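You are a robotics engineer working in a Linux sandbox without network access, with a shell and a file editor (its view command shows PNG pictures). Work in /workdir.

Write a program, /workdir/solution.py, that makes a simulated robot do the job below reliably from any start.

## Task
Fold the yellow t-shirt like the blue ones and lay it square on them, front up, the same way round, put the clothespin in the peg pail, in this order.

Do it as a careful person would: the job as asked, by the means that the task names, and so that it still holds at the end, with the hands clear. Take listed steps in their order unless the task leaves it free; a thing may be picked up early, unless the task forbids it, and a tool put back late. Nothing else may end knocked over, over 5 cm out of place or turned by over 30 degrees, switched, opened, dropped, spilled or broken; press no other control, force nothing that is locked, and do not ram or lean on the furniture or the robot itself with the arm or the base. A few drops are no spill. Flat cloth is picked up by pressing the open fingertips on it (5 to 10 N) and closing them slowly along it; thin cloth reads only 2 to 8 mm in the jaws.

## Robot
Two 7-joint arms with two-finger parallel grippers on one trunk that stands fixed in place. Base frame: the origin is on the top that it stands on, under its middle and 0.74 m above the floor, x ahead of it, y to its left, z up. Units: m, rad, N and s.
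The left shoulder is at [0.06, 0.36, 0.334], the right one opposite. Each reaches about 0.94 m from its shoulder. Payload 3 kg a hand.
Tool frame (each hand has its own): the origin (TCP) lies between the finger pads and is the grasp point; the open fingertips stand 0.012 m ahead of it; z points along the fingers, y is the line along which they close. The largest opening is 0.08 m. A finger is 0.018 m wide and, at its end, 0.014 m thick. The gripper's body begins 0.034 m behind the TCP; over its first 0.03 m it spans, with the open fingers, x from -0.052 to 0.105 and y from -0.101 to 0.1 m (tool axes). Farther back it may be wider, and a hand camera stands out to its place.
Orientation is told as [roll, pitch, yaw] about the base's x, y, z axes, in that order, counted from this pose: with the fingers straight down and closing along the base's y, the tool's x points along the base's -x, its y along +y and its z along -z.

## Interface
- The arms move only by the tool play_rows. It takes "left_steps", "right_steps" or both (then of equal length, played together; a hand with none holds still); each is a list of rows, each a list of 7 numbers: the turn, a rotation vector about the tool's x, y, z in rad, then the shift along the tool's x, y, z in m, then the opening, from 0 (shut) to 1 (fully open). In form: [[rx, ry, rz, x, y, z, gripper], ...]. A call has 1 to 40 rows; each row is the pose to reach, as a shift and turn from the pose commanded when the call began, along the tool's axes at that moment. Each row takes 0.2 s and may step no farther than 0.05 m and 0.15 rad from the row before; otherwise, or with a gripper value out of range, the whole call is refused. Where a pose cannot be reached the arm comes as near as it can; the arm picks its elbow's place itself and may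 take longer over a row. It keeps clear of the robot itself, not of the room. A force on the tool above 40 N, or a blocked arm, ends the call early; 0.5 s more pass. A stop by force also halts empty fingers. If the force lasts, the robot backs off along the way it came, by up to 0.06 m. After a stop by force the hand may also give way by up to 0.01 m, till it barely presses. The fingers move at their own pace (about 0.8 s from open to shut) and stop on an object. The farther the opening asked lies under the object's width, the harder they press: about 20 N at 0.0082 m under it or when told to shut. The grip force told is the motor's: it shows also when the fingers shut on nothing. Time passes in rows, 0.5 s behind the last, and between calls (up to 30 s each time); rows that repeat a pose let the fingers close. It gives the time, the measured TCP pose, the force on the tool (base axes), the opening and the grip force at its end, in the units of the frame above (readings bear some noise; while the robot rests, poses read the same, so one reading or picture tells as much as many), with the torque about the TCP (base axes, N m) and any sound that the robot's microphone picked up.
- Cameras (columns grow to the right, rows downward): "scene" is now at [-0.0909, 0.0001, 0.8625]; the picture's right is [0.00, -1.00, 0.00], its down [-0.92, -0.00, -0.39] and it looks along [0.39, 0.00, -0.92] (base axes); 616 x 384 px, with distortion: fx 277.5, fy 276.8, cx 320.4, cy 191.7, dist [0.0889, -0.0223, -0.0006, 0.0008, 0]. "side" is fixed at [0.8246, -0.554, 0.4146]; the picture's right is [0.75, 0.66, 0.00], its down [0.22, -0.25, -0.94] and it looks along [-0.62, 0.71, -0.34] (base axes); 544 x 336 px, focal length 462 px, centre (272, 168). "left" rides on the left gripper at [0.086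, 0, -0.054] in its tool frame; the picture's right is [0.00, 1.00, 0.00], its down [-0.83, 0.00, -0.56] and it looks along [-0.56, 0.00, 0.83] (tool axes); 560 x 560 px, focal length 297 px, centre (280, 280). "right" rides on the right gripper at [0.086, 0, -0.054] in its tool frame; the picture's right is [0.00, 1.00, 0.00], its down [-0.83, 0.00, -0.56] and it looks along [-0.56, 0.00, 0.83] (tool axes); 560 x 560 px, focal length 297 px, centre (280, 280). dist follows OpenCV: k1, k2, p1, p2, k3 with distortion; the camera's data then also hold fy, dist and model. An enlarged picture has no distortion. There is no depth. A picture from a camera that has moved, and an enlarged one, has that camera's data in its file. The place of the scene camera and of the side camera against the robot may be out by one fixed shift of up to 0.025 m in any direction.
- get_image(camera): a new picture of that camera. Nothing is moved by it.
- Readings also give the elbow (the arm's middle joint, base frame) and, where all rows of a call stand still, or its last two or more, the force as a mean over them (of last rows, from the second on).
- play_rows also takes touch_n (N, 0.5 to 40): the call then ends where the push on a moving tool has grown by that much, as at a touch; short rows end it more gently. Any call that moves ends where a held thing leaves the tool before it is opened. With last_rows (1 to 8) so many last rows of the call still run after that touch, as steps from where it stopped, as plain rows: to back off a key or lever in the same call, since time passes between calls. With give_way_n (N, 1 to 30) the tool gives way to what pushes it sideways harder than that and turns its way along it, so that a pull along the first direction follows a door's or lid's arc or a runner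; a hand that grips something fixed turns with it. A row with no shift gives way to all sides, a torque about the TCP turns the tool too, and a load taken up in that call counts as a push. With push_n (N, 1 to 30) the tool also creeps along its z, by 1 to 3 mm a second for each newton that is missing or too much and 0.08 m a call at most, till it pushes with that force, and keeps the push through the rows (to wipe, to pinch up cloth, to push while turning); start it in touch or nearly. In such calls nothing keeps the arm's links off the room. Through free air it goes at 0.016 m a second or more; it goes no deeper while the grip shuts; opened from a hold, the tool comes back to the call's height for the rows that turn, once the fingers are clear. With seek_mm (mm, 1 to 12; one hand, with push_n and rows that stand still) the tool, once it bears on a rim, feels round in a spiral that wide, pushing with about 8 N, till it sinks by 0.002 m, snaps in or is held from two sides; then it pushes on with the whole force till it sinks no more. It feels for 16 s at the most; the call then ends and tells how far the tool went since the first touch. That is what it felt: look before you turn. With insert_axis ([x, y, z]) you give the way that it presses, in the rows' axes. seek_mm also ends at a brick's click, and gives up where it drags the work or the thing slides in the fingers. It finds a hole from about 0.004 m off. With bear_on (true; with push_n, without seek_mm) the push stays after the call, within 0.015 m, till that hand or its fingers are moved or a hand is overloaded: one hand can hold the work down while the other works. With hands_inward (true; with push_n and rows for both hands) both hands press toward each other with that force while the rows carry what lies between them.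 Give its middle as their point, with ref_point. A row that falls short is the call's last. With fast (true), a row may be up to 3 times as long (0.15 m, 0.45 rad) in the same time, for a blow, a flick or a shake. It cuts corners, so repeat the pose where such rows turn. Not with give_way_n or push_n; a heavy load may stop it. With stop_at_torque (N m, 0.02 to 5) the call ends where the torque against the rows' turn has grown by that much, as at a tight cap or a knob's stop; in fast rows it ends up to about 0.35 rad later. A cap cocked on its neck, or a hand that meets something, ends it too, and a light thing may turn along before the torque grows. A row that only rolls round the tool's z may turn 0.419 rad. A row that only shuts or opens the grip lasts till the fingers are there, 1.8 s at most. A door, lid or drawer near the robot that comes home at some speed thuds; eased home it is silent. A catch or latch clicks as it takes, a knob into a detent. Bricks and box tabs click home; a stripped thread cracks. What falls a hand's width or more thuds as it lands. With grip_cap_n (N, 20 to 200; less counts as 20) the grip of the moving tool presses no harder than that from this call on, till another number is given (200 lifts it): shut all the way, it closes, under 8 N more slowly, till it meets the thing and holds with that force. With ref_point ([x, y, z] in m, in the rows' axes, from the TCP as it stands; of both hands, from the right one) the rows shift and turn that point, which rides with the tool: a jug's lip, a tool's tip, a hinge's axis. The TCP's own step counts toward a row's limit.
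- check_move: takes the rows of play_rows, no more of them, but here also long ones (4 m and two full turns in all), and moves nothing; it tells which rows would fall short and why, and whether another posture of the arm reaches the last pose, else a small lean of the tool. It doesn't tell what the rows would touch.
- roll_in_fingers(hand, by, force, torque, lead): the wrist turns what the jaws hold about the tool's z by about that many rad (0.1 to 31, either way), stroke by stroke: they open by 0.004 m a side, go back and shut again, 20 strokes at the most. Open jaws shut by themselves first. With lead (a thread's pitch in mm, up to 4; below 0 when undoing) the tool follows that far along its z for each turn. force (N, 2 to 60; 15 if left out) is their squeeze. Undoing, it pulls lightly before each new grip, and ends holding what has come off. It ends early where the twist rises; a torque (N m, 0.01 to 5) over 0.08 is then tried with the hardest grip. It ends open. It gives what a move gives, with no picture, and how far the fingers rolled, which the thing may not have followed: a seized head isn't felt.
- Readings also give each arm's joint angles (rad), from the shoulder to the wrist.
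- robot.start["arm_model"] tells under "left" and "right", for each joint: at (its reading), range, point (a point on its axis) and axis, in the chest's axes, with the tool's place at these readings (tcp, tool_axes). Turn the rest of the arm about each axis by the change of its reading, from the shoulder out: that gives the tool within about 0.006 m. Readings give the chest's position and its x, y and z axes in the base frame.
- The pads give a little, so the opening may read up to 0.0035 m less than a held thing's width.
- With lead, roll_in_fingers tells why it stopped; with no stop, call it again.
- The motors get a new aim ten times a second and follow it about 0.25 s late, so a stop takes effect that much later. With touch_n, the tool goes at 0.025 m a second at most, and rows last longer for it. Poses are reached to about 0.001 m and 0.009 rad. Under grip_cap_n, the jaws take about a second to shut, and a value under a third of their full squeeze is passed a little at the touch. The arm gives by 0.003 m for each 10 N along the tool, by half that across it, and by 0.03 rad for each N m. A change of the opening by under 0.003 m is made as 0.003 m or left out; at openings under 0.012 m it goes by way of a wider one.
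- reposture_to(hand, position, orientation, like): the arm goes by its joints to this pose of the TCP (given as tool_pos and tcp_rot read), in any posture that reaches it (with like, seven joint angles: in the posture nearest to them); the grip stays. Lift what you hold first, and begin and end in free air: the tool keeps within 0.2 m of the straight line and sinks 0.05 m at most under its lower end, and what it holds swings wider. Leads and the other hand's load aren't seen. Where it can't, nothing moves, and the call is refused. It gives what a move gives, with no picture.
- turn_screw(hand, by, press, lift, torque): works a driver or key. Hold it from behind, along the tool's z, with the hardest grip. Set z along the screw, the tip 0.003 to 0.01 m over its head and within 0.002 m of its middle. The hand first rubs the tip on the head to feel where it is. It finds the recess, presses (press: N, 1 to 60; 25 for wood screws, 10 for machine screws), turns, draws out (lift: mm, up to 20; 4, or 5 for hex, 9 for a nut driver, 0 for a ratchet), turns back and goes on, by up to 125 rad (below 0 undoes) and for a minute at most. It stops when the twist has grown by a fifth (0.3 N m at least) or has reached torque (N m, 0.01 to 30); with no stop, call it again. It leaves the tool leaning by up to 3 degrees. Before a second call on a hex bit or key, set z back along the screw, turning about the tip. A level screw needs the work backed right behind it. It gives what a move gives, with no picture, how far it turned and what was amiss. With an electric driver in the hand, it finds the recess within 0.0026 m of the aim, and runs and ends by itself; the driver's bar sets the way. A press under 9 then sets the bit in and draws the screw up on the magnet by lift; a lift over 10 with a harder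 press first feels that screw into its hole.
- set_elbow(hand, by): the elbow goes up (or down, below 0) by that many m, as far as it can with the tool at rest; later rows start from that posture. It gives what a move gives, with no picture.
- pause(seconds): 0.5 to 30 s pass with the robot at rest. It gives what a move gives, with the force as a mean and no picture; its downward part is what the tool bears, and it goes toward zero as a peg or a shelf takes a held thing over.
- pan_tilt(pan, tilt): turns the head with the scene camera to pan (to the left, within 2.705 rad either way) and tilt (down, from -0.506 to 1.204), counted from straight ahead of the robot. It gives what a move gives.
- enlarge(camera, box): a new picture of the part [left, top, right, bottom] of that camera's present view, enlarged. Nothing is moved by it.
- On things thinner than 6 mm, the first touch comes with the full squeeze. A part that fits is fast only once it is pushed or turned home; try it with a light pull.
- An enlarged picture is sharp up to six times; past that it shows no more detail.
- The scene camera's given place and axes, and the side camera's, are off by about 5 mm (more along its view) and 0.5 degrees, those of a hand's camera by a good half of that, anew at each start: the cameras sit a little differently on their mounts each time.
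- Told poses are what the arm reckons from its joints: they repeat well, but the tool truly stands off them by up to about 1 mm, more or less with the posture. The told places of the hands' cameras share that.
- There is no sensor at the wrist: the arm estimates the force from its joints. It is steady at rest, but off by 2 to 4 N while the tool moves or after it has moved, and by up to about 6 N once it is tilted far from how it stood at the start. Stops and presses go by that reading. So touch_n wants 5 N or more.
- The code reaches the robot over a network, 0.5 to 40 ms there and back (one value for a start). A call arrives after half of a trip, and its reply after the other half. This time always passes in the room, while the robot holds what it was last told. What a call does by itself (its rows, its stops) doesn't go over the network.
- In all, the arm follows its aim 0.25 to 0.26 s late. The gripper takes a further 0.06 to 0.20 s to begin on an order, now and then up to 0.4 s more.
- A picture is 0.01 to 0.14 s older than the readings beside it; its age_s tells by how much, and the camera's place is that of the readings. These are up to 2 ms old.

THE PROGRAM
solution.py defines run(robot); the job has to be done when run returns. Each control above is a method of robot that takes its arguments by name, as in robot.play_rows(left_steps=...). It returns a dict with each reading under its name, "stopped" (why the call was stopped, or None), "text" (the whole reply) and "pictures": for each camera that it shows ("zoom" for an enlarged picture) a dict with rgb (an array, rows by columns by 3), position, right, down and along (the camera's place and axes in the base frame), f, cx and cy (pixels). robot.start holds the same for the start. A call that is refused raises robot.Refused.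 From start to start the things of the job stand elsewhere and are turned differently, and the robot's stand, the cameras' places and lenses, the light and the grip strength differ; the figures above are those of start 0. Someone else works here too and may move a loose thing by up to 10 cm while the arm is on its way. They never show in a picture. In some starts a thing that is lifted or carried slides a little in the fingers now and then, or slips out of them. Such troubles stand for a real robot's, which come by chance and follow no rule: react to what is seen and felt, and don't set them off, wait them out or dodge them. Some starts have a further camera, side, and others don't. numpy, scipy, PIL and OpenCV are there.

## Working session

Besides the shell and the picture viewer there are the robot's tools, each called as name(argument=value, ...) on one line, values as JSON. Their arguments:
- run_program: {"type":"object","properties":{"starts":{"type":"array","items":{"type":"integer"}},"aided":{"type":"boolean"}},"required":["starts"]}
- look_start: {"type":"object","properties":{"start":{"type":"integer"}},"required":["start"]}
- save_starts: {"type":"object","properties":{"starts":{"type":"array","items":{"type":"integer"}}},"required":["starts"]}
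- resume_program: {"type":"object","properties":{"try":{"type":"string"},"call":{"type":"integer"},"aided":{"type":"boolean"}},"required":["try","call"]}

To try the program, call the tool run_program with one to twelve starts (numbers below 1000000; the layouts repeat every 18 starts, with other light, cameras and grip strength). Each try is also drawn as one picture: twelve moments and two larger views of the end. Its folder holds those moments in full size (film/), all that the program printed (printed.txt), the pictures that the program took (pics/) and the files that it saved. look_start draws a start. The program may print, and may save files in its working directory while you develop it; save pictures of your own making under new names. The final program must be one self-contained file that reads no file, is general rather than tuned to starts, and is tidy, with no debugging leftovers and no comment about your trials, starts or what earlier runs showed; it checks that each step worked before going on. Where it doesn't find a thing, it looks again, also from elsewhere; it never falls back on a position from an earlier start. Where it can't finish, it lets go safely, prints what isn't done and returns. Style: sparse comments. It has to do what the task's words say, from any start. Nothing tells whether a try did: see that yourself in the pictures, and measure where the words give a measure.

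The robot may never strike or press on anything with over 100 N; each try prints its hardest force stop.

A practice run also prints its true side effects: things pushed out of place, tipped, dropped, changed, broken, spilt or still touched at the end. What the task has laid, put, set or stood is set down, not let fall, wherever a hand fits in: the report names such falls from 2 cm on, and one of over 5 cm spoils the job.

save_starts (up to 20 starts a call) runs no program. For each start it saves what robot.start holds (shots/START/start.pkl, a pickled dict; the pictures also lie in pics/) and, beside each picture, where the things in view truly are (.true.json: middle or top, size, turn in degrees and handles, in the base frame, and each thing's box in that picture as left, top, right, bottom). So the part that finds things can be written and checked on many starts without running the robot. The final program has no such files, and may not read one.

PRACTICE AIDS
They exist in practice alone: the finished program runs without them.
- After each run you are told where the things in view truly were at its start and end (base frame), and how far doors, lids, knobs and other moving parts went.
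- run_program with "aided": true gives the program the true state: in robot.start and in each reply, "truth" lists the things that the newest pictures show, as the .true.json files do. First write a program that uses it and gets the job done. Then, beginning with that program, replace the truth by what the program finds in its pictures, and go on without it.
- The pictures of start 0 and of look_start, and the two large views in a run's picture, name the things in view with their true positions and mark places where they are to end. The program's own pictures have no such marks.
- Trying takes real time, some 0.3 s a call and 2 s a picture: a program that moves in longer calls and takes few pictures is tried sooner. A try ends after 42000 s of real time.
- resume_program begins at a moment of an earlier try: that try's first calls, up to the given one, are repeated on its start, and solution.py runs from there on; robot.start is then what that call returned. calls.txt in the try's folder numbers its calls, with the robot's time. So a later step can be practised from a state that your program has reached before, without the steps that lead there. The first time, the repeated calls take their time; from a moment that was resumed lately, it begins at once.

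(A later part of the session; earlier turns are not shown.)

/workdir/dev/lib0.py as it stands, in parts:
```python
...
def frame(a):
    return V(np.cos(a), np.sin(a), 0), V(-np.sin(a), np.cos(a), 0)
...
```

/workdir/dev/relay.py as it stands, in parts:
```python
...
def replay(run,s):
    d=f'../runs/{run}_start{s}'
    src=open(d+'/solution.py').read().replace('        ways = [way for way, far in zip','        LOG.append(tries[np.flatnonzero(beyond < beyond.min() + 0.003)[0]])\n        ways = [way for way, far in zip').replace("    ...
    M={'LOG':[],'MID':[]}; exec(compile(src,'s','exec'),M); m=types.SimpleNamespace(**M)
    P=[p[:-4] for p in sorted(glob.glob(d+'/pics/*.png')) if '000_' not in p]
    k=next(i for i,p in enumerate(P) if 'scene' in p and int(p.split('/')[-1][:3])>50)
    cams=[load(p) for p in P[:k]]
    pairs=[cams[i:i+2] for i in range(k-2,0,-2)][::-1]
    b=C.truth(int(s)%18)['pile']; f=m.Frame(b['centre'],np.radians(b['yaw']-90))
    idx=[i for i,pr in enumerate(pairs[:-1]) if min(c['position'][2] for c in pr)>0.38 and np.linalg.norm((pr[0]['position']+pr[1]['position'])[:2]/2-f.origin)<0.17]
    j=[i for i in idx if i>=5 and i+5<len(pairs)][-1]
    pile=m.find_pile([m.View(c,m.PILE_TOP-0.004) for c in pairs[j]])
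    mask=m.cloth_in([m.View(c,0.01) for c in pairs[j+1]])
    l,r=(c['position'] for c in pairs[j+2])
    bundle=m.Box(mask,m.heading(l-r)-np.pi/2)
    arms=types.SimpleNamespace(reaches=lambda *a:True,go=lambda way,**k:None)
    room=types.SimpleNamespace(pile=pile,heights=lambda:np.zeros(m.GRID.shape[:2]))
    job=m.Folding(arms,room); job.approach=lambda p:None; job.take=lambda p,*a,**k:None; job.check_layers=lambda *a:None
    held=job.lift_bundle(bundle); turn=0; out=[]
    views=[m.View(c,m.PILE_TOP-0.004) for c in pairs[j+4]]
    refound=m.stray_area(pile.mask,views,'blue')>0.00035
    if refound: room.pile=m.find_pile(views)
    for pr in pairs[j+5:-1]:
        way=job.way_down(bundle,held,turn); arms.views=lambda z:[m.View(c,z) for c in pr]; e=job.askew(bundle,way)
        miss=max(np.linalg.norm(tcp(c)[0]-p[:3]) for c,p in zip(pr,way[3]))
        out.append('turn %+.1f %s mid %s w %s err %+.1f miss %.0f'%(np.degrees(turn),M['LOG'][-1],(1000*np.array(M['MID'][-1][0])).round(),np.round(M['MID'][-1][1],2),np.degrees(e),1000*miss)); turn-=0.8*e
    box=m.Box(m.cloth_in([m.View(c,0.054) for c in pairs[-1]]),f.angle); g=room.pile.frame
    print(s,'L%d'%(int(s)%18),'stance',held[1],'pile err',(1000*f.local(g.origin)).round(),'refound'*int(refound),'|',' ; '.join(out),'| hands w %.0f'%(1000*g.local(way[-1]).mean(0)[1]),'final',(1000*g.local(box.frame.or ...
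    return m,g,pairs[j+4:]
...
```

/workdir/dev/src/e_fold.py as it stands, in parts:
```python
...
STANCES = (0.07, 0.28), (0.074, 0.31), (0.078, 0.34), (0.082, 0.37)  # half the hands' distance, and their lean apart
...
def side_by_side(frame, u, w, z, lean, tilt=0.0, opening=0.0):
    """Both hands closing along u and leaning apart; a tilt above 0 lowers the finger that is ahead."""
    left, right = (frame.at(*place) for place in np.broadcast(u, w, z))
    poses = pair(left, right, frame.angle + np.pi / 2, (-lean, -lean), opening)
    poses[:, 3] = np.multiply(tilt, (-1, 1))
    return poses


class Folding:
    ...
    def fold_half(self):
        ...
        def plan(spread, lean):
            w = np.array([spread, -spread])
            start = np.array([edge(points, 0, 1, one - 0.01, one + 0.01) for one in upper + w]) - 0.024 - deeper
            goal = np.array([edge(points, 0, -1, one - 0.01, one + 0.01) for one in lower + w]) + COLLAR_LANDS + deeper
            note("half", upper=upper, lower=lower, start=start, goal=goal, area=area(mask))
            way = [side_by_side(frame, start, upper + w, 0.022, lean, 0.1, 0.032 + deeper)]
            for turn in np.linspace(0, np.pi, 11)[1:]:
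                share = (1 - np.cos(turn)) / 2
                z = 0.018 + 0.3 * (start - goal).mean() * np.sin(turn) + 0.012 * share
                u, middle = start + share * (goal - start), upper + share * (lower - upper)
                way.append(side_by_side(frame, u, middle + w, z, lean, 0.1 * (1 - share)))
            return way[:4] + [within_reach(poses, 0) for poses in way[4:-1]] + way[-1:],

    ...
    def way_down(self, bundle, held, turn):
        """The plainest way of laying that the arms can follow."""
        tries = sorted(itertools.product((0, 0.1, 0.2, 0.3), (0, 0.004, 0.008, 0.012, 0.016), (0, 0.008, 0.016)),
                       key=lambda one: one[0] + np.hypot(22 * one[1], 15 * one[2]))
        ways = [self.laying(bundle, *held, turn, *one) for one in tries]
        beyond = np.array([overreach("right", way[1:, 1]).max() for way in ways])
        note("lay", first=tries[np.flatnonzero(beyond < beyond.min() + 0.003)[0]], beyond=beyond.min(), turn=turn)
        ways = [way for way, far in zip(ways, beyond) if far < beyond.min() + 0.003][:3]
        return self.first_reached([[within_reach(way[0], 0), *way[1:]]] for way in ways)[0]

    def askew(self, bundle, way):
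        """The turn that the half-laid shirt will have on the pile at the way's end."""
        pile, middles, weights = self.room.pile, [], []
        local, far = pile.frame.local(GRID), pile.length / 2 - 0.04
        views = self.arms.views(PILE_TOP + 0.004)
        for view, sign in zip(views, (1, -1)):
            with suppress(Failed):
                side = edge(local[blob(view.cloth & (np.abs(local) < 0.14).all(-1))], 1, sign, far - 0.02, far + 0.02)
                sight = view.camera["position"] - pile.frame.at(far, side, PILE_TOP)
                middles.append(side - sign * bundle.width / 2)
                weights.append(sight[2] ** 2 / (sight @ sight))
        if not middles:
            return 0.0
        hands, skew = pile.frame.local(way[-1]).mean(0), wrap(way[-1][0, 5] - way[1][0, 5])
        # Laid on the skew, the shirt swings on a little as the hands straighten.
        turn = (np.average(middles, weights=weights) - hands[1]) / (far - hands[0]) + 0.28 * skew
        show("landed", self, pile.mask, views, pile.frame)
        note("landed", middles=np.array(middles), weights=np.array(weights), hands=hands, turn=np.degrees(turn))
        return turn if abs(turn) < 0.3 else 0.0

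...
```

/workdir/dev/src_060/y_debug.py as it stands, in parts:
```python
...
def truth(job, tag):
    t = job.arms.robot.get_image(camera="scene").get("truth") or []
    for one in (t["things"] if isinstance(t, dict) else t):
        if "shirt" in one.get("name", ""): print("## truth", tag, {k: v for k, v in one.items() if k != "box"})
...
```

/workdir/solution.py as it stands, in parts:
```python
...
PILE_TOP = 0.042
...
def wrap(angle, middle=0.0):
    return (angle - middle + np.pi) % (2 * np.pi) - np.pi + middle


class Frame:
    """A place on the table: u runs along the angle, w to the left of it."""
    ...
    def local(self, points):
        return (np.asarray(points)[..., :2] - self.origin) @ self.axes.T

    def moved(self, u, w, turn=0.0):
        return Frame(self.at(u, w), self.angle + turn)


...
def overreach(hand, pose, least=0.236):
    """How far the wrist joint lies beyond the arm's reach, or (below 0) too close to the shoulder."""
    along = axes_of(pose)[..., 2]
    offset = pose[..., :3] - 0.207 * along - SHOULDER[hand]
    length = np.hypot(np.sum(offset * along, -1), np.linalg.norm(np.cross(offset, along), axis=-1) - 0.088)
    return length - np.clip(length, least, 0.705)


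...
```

View /workdir/pics/sheet.png

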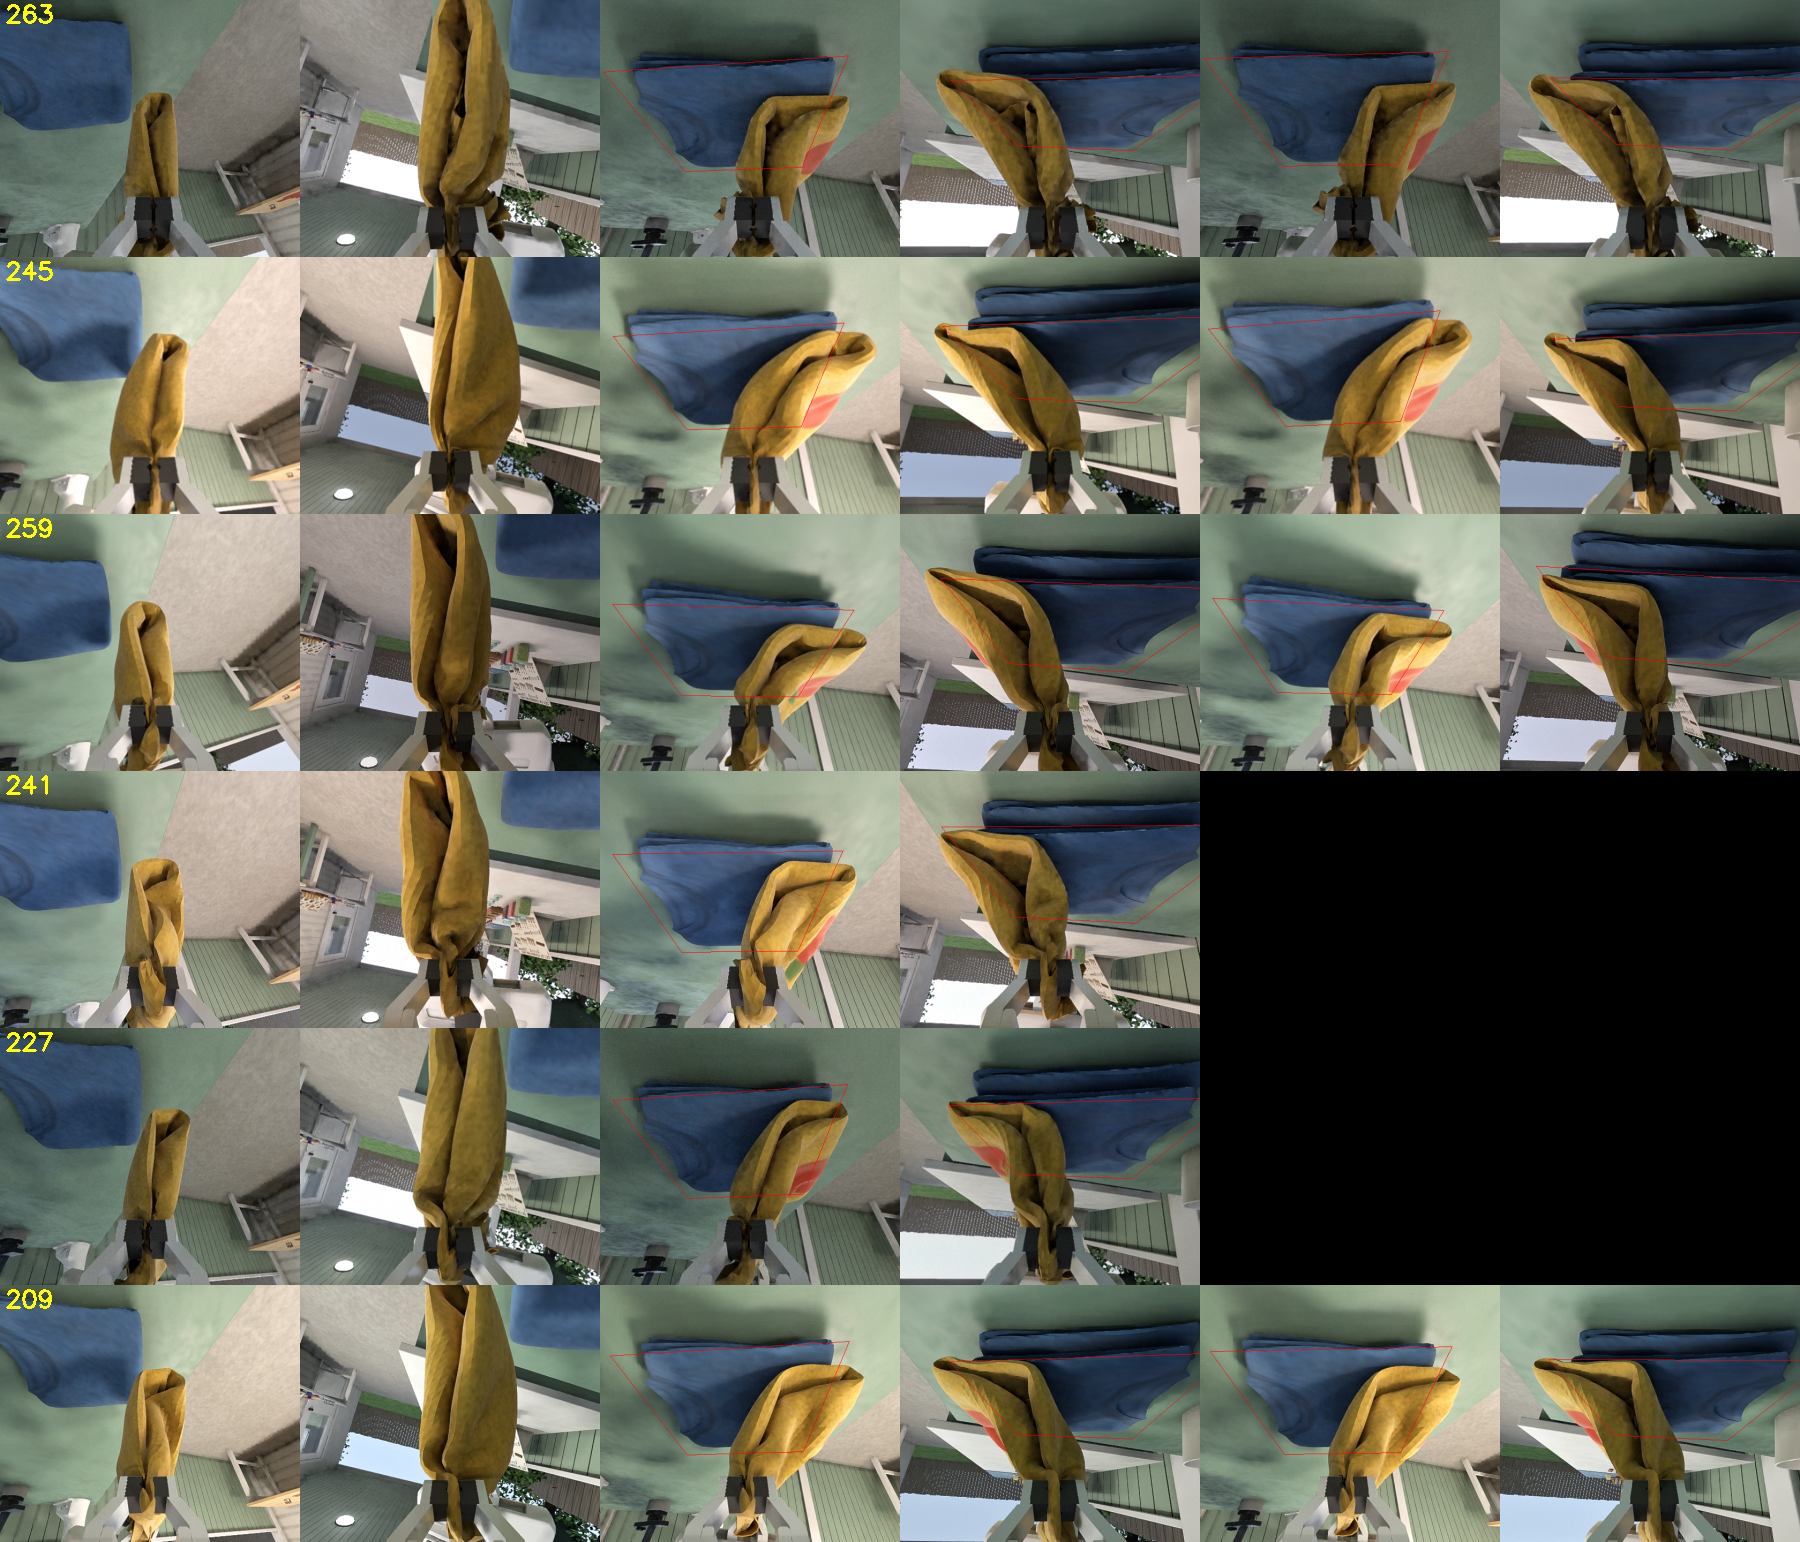

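```bash
cd /workdir/dev; python - <<'EOF'
def sub(path, pairs):
    t=open(path).read()
    for a,b in pairs:
        assert t.count(a)==1,(path,a,t.count(a))
        t=t.replace(a,b)
    open(path,'w').write(t)
sub('src/e_fold.py',[
("""        w = np.array([spread, -spread])
        drop = hang * np.cos(skew) + (bundle.width / 2 + w) * np.sin(skew)
        way = []
        for out, up in ((1, 1.25), (1, 1), (0.79, 0.87), (0.42, 0.55), (0.1, 0.22), (0, 0)):
            u = back + short * (1 - out) + out * drop * np.cos(skew)
            z = PILE_TOP + 0.014 + np.maximum(up * drop, 0.014)
            poses = side_by_side(pile, u, w - out * drop * np.sin(skew), z, lean)
            poses[:, 5] -= out * skew
""","""        w, way = np.array([spread, -spread]), []
        for out, up in ((1, 1.25), (1, 1), (0.79, 0.87), (0.42, 0.55), (0.1, 0.22), (0, 0)):
            slant = skew * max(0.0, (out - 0.3) / 0.7)
            drop = hang * np.cos(slant) + (bundle.width / 2 + w) * np.sin(slant)
            u = back + short * (1 - out) + out * drop * np.cos(slant)
            z = PILE_TOP + 0.014 + np.maximum(up * drop, 0.014)
            poses = side_by_side(pile, u, w - out * drop * np.sin(slant), z, lean)
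            poses[:, 5] -= slant
"""),
("""        hands, skew = pile.frame.local(way[-1]).mean(0), wrap(way[-1][0, 5] - way[1][0, 5])
        # Laid on the skew, the shirt swings on a little as the hands straighten.
        turn = (np.average(middles, weights=weights) - hands[1]) / (far - hands[0]) + 0.28 * skew
""","""        hands = pile.frame.local(way[-1]).mean(0)
        turn = (np.average(middles, weights=weights) - hands[1]) / (far - hands[0])
""")])
EOF
python final.py; cat > faropt.py <<'EOF'
import sys, types, numpy as np, cam as C
np.set_printoptions(precision=0,suppress=True,linewidth=200)
for src in sys.argv[1:]:
  M={'LOG':[]}; exec(compile(open(src).read().replace('        ways = [way for way, far in zip','        LOG.append(tries[np.flatnonzero(beyond < beyond.min() + 0.003)[0]])\n        ways = [way for way, far in zip'),'s','exec'),M); m=types.SimpleNamespace(**M)
  for L in (7,10,11):
    b=C.truth(L)['pile']; f=m.Frame(b['centre'],np.radians(b['yaw']-90)).moved(0.003,-0.002)
    job=m.Folding(types.SimpleNamespace(reaches=lambda *a:True),types.SimpleNamespace(pile=types.SimpleNamespace(frame=f)))
    job.first_reached=lambda plans:next(iter(plans))
    bundle=types.SimpleNamespace(length=0.215,width=0.18); hang=0.215+0.003-m.PLEAT+0.015
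    for turn in (0,0.05,0.1):
        w=np.array(job.way_down(bundle,(hang,*m.STANCES[2]),turn))
        print(src[-12:],L,turn,M['LOG'][-1],'over',1000*m.overreach('right',w[1:,1]),'mid w',1000*f.local(w[1:]).mean(1)[:,1],'dz',1000*(w[1:,0,2]-w[1:,1,2]))
EOF
python faropt.py final_060.py ../solution.py
```

```text
1300 lines
final_060.py 7 0 (0.1, 0, 0) over [0. 0. 0. 0. 0.] mid w [-9. -7. -2.  2.  3.] dz [16. 14.  9.  3.  0.]
final_060.py 7 0.05 (0.1, 0, 0) over [2. 0. 0. 0. 0.] mid w [-0.  0.  2.  3.  3.] dz [16. 14.  9.  3.  0.]
final_060.py 7 0.1 (0.2, 0, 0) over [0. 0. 0. 0. 0.] mid w [-10.  -7.  -2.   2.   3.] dz [31. 27. 17.  7.  0.]
final_060.py 10 0 (0, 0.004, 0.008) over [0. 0. 0. 0. 3.] mid w [ 5.  4.  2.  0. -0.] dz [0. 0. 0. 0. 0.]
final_060.py 10 0.05 (0, 0.004, 0.008) over [0. 0. 0. 0. 2.] mid w [13. 10.  6.  1.  0.] dz [0. 0. 0. 0. 0.]
final_060.py 10 0.1 (0, 0.004, 0.008) over [0. 0. 0. 0. 0.] mid w [21. 17.  9.  3.  1.] dz [0. 0. 0. 0. 0.]
final_060.py 11 0 (0.2, 0.004, 0) over [2. 0. 0. 0. 1.] mid w [-32. -25. -14.  -4.  -1.] dz [31. 27. 17.  7.  0.]
final_060.py 11 0.05 (0.3, 0.004, 0) over [0. 0. 0. 0. 2.] mid w [-42. -33. -18.  -5.  -1.] dz [46. 40. 25. 10.  0.]
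final_060.py 11 0.1 (0.3, 0.008, 0) over [2. 0. 0. 0. 0.] mid w [-36. -30. -18.  -8.  -5.] dz [46. 40. 25. 10.  0.]
/solution.py 7 0 (0.1, 0, 0) over [0. 0. 0. 0. 0.] mid w [-9. -2.  4.  4.  3.] dz [16.  9.  1.  0.  0.]
/solution.py 7 0.05 (0.1, 0, 0) over [2. 0. 0. 0. 0.] mid w [-0.  5.  8.  5.  3.] dz [16.  9.  1.  0.  0.]
/solution.py 7 0.1 (0.2, 0, 0) over [0. 0. 0. 0. 0.] mid w [-10.   2.  10.   5.   3.] dz [31. 19.  3.  0.  0.]
/solution.py 10 0 (0, 0.004, 0.008) over [0. 0. 0. 0. 3.] mid w [ 5.  4.  2.  0. -0.] dz [0. 0. 0. 0. 0.]
/solution.py 10 0.05 (0, 0.004, 0.008) over [0. 0. 0. 0. 2.] mid w [13. 10.  6.  1.  0.] dz [0. 0. 0. 0. 0.]
/solution.py 10 0.1 (0, 0.004, 0.008) over [0. 0. 0. 0. 0.] mid w [21. 17.  9.  3.  1.] dz [0. 0. 0. 0. 0.]
/solution.py 11 0 (0.2, 0.008, 0) over [0. 0. 0. 0. 0.] mid w [-36. -20.  -5.  -4.  -5.] dz [31. 19.  3.  0.  0.]
/solution.py 11 0.05 (0.3, 0.008, 0) over [0. 0. 2. 0. 0.] mid w [-46. -23.  -2.  -3.  -5.] dz [46. 28.  4.  0.  0.]
/solution.py 11 0.1 (0.3, 0.012, 0) over [0. 3. 2. 0. 0.] mid w [-40. -20.  -3.  -6.  -8.] dz [46. 28.  4.  0.  0.]
```

```bash
cd /workdir/dev; ls; diff ../solution.py final_060.py; wc -l ../solution.py
```

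```text
ba.py
bluebox.py
bycall.py
cam.py
cand.py
colors.py
dry.py
e1.py
e2.py
e3.py
e4.py
e5.py
e6.py
endcheck.py
faropt.py
final.py
final_046.py
final_047.py
final_048.py
final_052.py
final_059.py
final_060.py
grips.py
grips2.py
gripsheet.py
handclear.py
hang.pkl
hang.py
hang2.py
hang3.py
hemoff.pkl
hemoff.py
joints.py
layers.pkl
layers.py
layers2.py
layers3.py
layparams.py
layparams2.py
layparams3.py
laysheet.py
laysheet2.py
lg.sh
lib0.py
mk.sh
mkbench.py
mkprobe.py
mkrel.py
mkswing.py
mock.py
moved.py
movedtest.py
old
paildbg.py
pailtest.py
pailtest2.py
peels.pkl
peels.py
pileclear.py
plantest.py
probe_bench.py
probe_cut.py
probe_hang.py
probe_layers.py
probe_letgo.py
probe_moved.py
probe_pail.py
probe_park.py
probe_pinch.py
probe_reach.py
probe_roll.py
probe_slide.py
probe_stage.py
probe_swing.py
rawsheet.py
rel_244.json
relay.py
remeasure.py
replaylay.py
replayplan.py
samecalls.py
sheet.py
sizes.py
src
src_021
src_022
src_023
src_024
src_027
src_034
src_040
src_046
src_047
src_048
src_052
src_059
src_060
t_chroma.py
t_pile.py
t_plan.py
t_see.py
t_table.py
tiles.py
truebox.py
truebox2.py
variants.py
verify.py
way_221.json
way_226.json
zoomend.py
886c886,888
<         w, way = np.array([spread, -spread]), []
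---
>         w = np.array([spread, -spread])
>         drop = hang * np.cos(skew) + (bundle.width / 2 + w) * np.sin(skew)
>         way = []
888,890c890
<             slant = skew * max(0.0, (out - 0.3) / 0.7)
<             drop = hang * np.cos(slant) + (bundle.width / 2 + w) * np.sin(slant)
<             u = back + short * (1 - out) + out * drop * np.cos(slant)
---
>             u = back + short * (1 - out) + out * drop * np.cos(skew)
892,893c892,893
<             poses = side_by_side(pile, u, w - out * drop * np.sin(slant), z, lean)
<             poses[:, 5] -= slant
---
>             poses = side_by_side(pile, u, w - out * drop * np.sin(skew), z, lean)
>             poses[:, 5] -= out * skew
971,972c971,973
<         hands = pile.frame.local(way[-1]).mean(0)
<         turn = (np.average(middles, weights=weights) - hands[1]) / (far - hands[0])
---
>         hands, skew = pile.frame.local(way[-1]).mean(0), wrap(way[-1][0, 5] - way[1][0, 5])
>         # Laid on the skew, the shirt swings on a little as the hands straighten.
>         turn = (np.average(middles, weights=weights) - hands[1]) / (far - hands[0]) + 0.28 * skew
1299 ../solution.py
```

```bash
cd /workdir/dev; cp ../solution.py final_061.py; cp -r src src_061; sed -n 860,1060p ../solution.py
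```

```text
        deeper = 0.005 * min(self.misses, 2)

        def plan(spread, lean):
            w = np.array([spread, -spread])
            start = np.array([edge(points, 0, 1, one - 0.01, one + 0.01) for one in upper + w]) - 0.024 - deeper
            goal = np.array([edge(points, 0, -1, one - 0.01, one + 0.01) for one in lower + w]) + COLLAR_LANDS + deeper
            way = [side_by_side(frame, start, upper + w, 0.022, lean, 0.1, 0.032 + deeper)]
            for turn in np.linspace(0, np.pi, 11)[1:]:
                share = (1 - np.cos(turn)) / 2
                z = 0.018 + 0.3 * (start - goal).mean() * np.sin(turn) + 0.012 * share
                u, middle = start + share * (goal - start), upper + share * (lower - upper)
                way.append(side_by_side(frame, u, middle + w, z, lean, 0.1 * (1 - share)))
            return way[:4] + [within_reach(poses, 0) for poses in way[4:-1]] + way[-1:],

        self.approach(plan(*STANCES[1])[0][0])
        way, = self.first_reached(plan(*stance) for stance in STANCES)
        self.take(way[0], mask, 0.005)
        arms.go(way[1:], step=0.035)
        self.release(-frame.axes[0], OPEN_COLLAR + smoothing(0.02))
        self.bundle = frame.moved(ends[1] + self.length / 4, 0)

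    def laying(self, bundle, hang, spread, lean, turn=0.0, skew=0.0, nearer=0.0, short=0.0):
        """The way from above the pile's far end to its collar end; the last three spare the right arm some reach."""
        back = bundle.length / 2 - hang
        pile = self.room.pile.frame.moved(*LAY_AHEAD).moved(back, 0, turn).moved(-back, 0)
        pile = Frame(pile.origin - nearer * unit(heading(from_foot("right", pile.origin))), pile.angle)
        w, way = np.array([spread, -spread]), []
        for out, up in ((1, 1.25), (1, 1), (0.79, 0.87), (0.42, 0.55), (0.1, 0.22), (0, 0)):
            slant = skew * max(0.0, (out - 0.3) / 0.7)
            drop = hang * np.cos(slant) + (bundle.width / 2 + w) * np.sin(slant)
            u = back + short * (1 - out) + out * drop * np.cos(slant)
            z = PILE_TOP + 0.014 + np.maximum(up * drop, 0.014)
            poses = side_by_side(pile, u, w - out * drop * np.sin(slant), z, lean)
            poses[:, 5] -= slant
            way.append([leaned(hand, pose, (-0.85, -lean), (-0.5, 0.5)) for hand, pose in zip(HANDS, poses)])
        return np.array(way)

    def find_bundle(self):
        views = self.arms.look(self.bundle.origin, self.bundle.angle + np.pi / 2, 0.01)
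        bundle, pile = Box(cloth_in(views), self.bundle.angle), self.room.pile
        self.bundle = bundle.frame
        if abs(bundle.length - pile.length) > 0.05 or abs(bundle.width - pile.width) > 0.04:
            raise Failed("the folded shirt isn't of the blue ones' size")
        return bundle

    def check_layers(self, frame, outer, spread, lean):
        """Looks under the peeled-up end, and puts it back if the lower layers aren't lifted with it."""
        arms, local, behind = self.arms, frame.local(GRID), 0.0
        for view, sign in zip(arms.views(0.004), (1, -1)):
            zone = (np.abs(local[..., 0] - outer - 0.02) < 0.05) & (np.abs(sign * local[..., 1] - 0.015) < 0.095)
            behind += area(zone & view.yellow)
        if behind > 0.0008:
            self.misses += 1
            arms.go([side_by_side(frame, outer + PLEAT + ahead, (spread, -spread), z, lean)
                     for ahead, z in ((0.015, 0.065), (0, 0.028))], step=0.03)
            self.release(-frame.axes[0], OPEN_BUNDLE + smoothing(0.022))
            raise Failed("the lower layers stayed behind")

    def lift_bundle(self, bundle):
        """Pinches all layers of the open end and carries the shirt over the pile; gives how it hangs and is held."""
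        arms, frame, heights = self.arms, bundle.frame, self.room.heights()
        outer = np.mean([edge(bundle.points, 0, -1, w - 0.008, w + 0.008) for w in (-0.07, 0.07)]) - 0.003
        inner = outer + PLEAT
        hang = bundle.length / 2 - inner + 0.015
        stages = (0, 0.07, 0.7), (0.044, 0.11, 1), (0.6 * hang, 0.015 + hang, 1), (0.75 * hang, 0.29, 0.7)

        def plan(stance, tilt):
            spread, lean = stance
            way = [side_by_side(frame, outer + PLEAT / 2, (spread, -spread), 0.024, lean, -0.11, PLEAT)]
            # A hand next to the pile leans less, which keeps its camera above it, and the other one more.
            cramped = np.array([lowest(pose, heights, BODY) > 0.04 for pose in way[0]], float)
            way[0][:, 4] = np.maximum(way[0][:, 4] + 0.12 * (cramped - cramped[::-1]), -STANCES[-1][1])
            way += [within_reach(side_by_side(frame, inner + ahead, (spread, -spread), z, lean, share * tilt), 0)
                    for ahead, z, share in stages]
            return way + swing(way[-1], within_reach(self.laying(bundle, hang, *stance)[0])), stance

        # A wider stance spares the right arm some reach at a far pile.
        far = overreach("right", self.laying(bundle, hang, *STANCES[0])[1:, 1]).max() > 0.011
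        stances = STANCES[2:] if far else STANCES
        self.approach(plan(stances[0], 0)[0][0])
        way, stance = self.first_reached(plan(*one) for one in itertools.product(stances, LIFT_TILTS))
        self.take(way[0], bundle.mask, 0.01, force=9, drift=frame.axes[0])
        way, = self.first_reached([plan(stance, tilt)[0][1:]] for tilt in LIFT_TILTS)
        arms.go(way[:2], step=0.03)
        self.check_layers(frame, outer, *stance)
        arms.go(way[2:4], step=0.035)
        arms.go(way[4:], step=0.04)
        return hang, *stance

    def way_down(self, bundle, held, turn):
        """The plainest way of laying that the arms can follow."""
        tries = sorted(itertools.product((0, 0.1, 0.2, 0.3), (0, 0.004, 0.008, 0.012, 0.016), (0, 0.008, 0.016)),
                       key=lambda one: one[0] + np.hypot(22 * one[1], 15 * one[2]))
        ways = [self.laying(bundle, *held, turn, *one) for one in tries]
        beyond = np.array([overreach("right", way[1:, 1]).max() for way in ways])
        ways = [way for way, far in zip(ways, beyond) if far < beyond.min() + 0.003][:3]
        return self.first_reached([[within_reach(way[0], 0), *way[1:]]] for way in ways)[0]

    def askew(self, bundle, way):
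        """The turn that the half-laid shirt will have on the pile at the way's end."""
        pile, middles, weights = self.room.pile, [], []
        local, far = pile.frame.local(GRID), pile.length / 2 - 0.04
        views = self.arms.views(PILE_TOP + 0.004)
        for view, sign in zip(views, (1, -1)):
            with suppress(Failed):
                side = edge(local[blob(view.cloth & (np.abs(local) < 0.14).all(-1))], 1, sign, far - 0.02, far + 0.02)
                sight = view.camera["position"] - pile.frame.at(far, side, PILE_TOP)
                middles.append(side - sign * bundle.width / 2)
                weights.append(sight[2] ** 2 / (sight @ sight))
        if not middles:
            return 0.0
        hands = pile.frame.local(way[-1]).mean(0)
        turn = (np.average(middles, weights=weights) - hands[1]) / (far - hands[0])
        return turn if abs(turn) < 0.3 else 0.0

    def lay_on_pile(self):
        """Lays the folded shirt on the pile, the fold first."""
        arms, room = self.arms, self.room
        views = arms.look(room.pile.frame.origin, room.pile.frame.angle + np.pi / 2, PILE_TOP)
        if area(cloth_in(views) & room.pile.mask) > 0.6 * area(room.pile.mask):
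            return  # set down there when a move was cut short
        room.pile = room.seek(find_pile, PILE_TOP - 0.004, [view.camera for view in views])
        arms.home()
        bundle = self.find_bundle()
        held = self.lift_bundle(bundle)
        views = arms.views(PILE_TOP - 0.004)
        if stray_area(room.pile.mask, views, "blue") > 0.00035:
            room.pile = find_pile(views)
        turn = 0.0
        for tries_left in (2, 1, 0):
            way = self.way_down(bundle, held, turn)
            arms.go(way[:4], step=0.025)
            error = self.askew(bundle, way)
            if abs(error) < 0.03 + 0.01 * (2 - tries_left) or not tries_left:
                break
            arms.go(way[2::-1], step=0.03)
            turn -= 0.8 * error
        arms.go(way[4:], step=0.025)
        self.release(-room.pile.frame.axes[0], OPEN_BUNDLE + smoothing(0.022))

    def check_pile(self):
        """Notes whether the shirt lies front up with its corners over the pile's."""
        pile = self.room.pile
        views = self.arms.look(pile.frame.origin, pile.frame.angle + np.pi / 2, PILE_TOP + 0.012)
        laid = Box(cloth_in(views), pile.frame.angle)
        off = np.abs((laid.corners - pile.corners) @ pile.frame.axes.T).max()
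        filled = area(laid.mask) > 0.96 * laid.length * laid.width
        self.square = off < 0.025 and filled and max(area(view.red & laid.mask) for view in views) > 0.001


# The clothespin

# A grip is the jaws' turn against the pin, their pitch, and their place along and beside the pin.
GRIPS = np.linspace(-1, 1, 11), (-0.35, -0.18, 0, 0.3, 0.6, 0.75), (-0.024, 0, 0.024), (-0.02, -0.01, 0, 0.01, 0.02)
GRIP_COSTS = 1, 0.3, 10, 20
# A release is the hand's yaw, pitch and roll, and its shift toward the open table.
RELEASES = np.arange(12) * np.pi / 6, (-0.2, 0, 0.2, 0.4, 0.6), (-0.2, 0, 0.2), (0, 0.012)


def comfort(hand, *points):
    """How well the worst of the points lies within this arm's range."""
    radii = np.array([np.linalg.norm(from_foot(hand, point)) for point in points])
    return np.minimum(radii - 0.2, 0.84 - radii).min()


def twist(hand, pose):
    """How far the hand is turned from having its camera toward its own foot."""
    return (pose[5] - heading(from_foot(hand, pose))) * (1 if hand == "left" else -1)


def likely(hand, pose):
    """Whether the pose is near enough to the arm's range to be worth asking about."""
    return abs(overreach(hand, pose)) < 0.015 and twist(hand, pose) < 1.75


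def from_robot(pose):
    """The distance of the gripper's body from the robot's feet."""
    return lookup(FROM_ROBOT, pose[:3] + BODY @ axes_of(pose).T).min()


def toward_open(point, distance):
    return np.append(distance * unit(heading(np.array([0.55, 0.0]) - point[:2])), 0)


def entry(hand, pose):
    """A pose high up on the open side of the given one."""
    return within_reach([shifted(pose, toward_open(pose, 0.18) + (0.22 - pose[2]) * UP)], 0.33, [hand])[0]


def grasp_pose(hand, pin, turn, pitch, along=0.0, aside=0.0):
    """Jaws that stand askew or aside open wider, and bring the pin in line as they close."""
    opening = 0.034 + 0.03 * abs(np.sin(turn)) + 1.6 * abs(aside)
    z = 0.0015 + 0.012 * np.cos(pitch) + 0.009 * abs(np.sin(pitch))
    return pose_at(hand, pin.moved(along, 0, turn).at(0, aside, z), pin.angle + turn, pitch, opening)


def grasp_way(hand, pin, *grip):
    """Entry, hover, near and grasp."""
    grasp = grasp_pose(hand, pin, *grip)
    back = -axes_of(grasp)[:, 2]
    hover = within_reach([shifted(grasp, 0.06 * back)], 0, [hand])[0]
```

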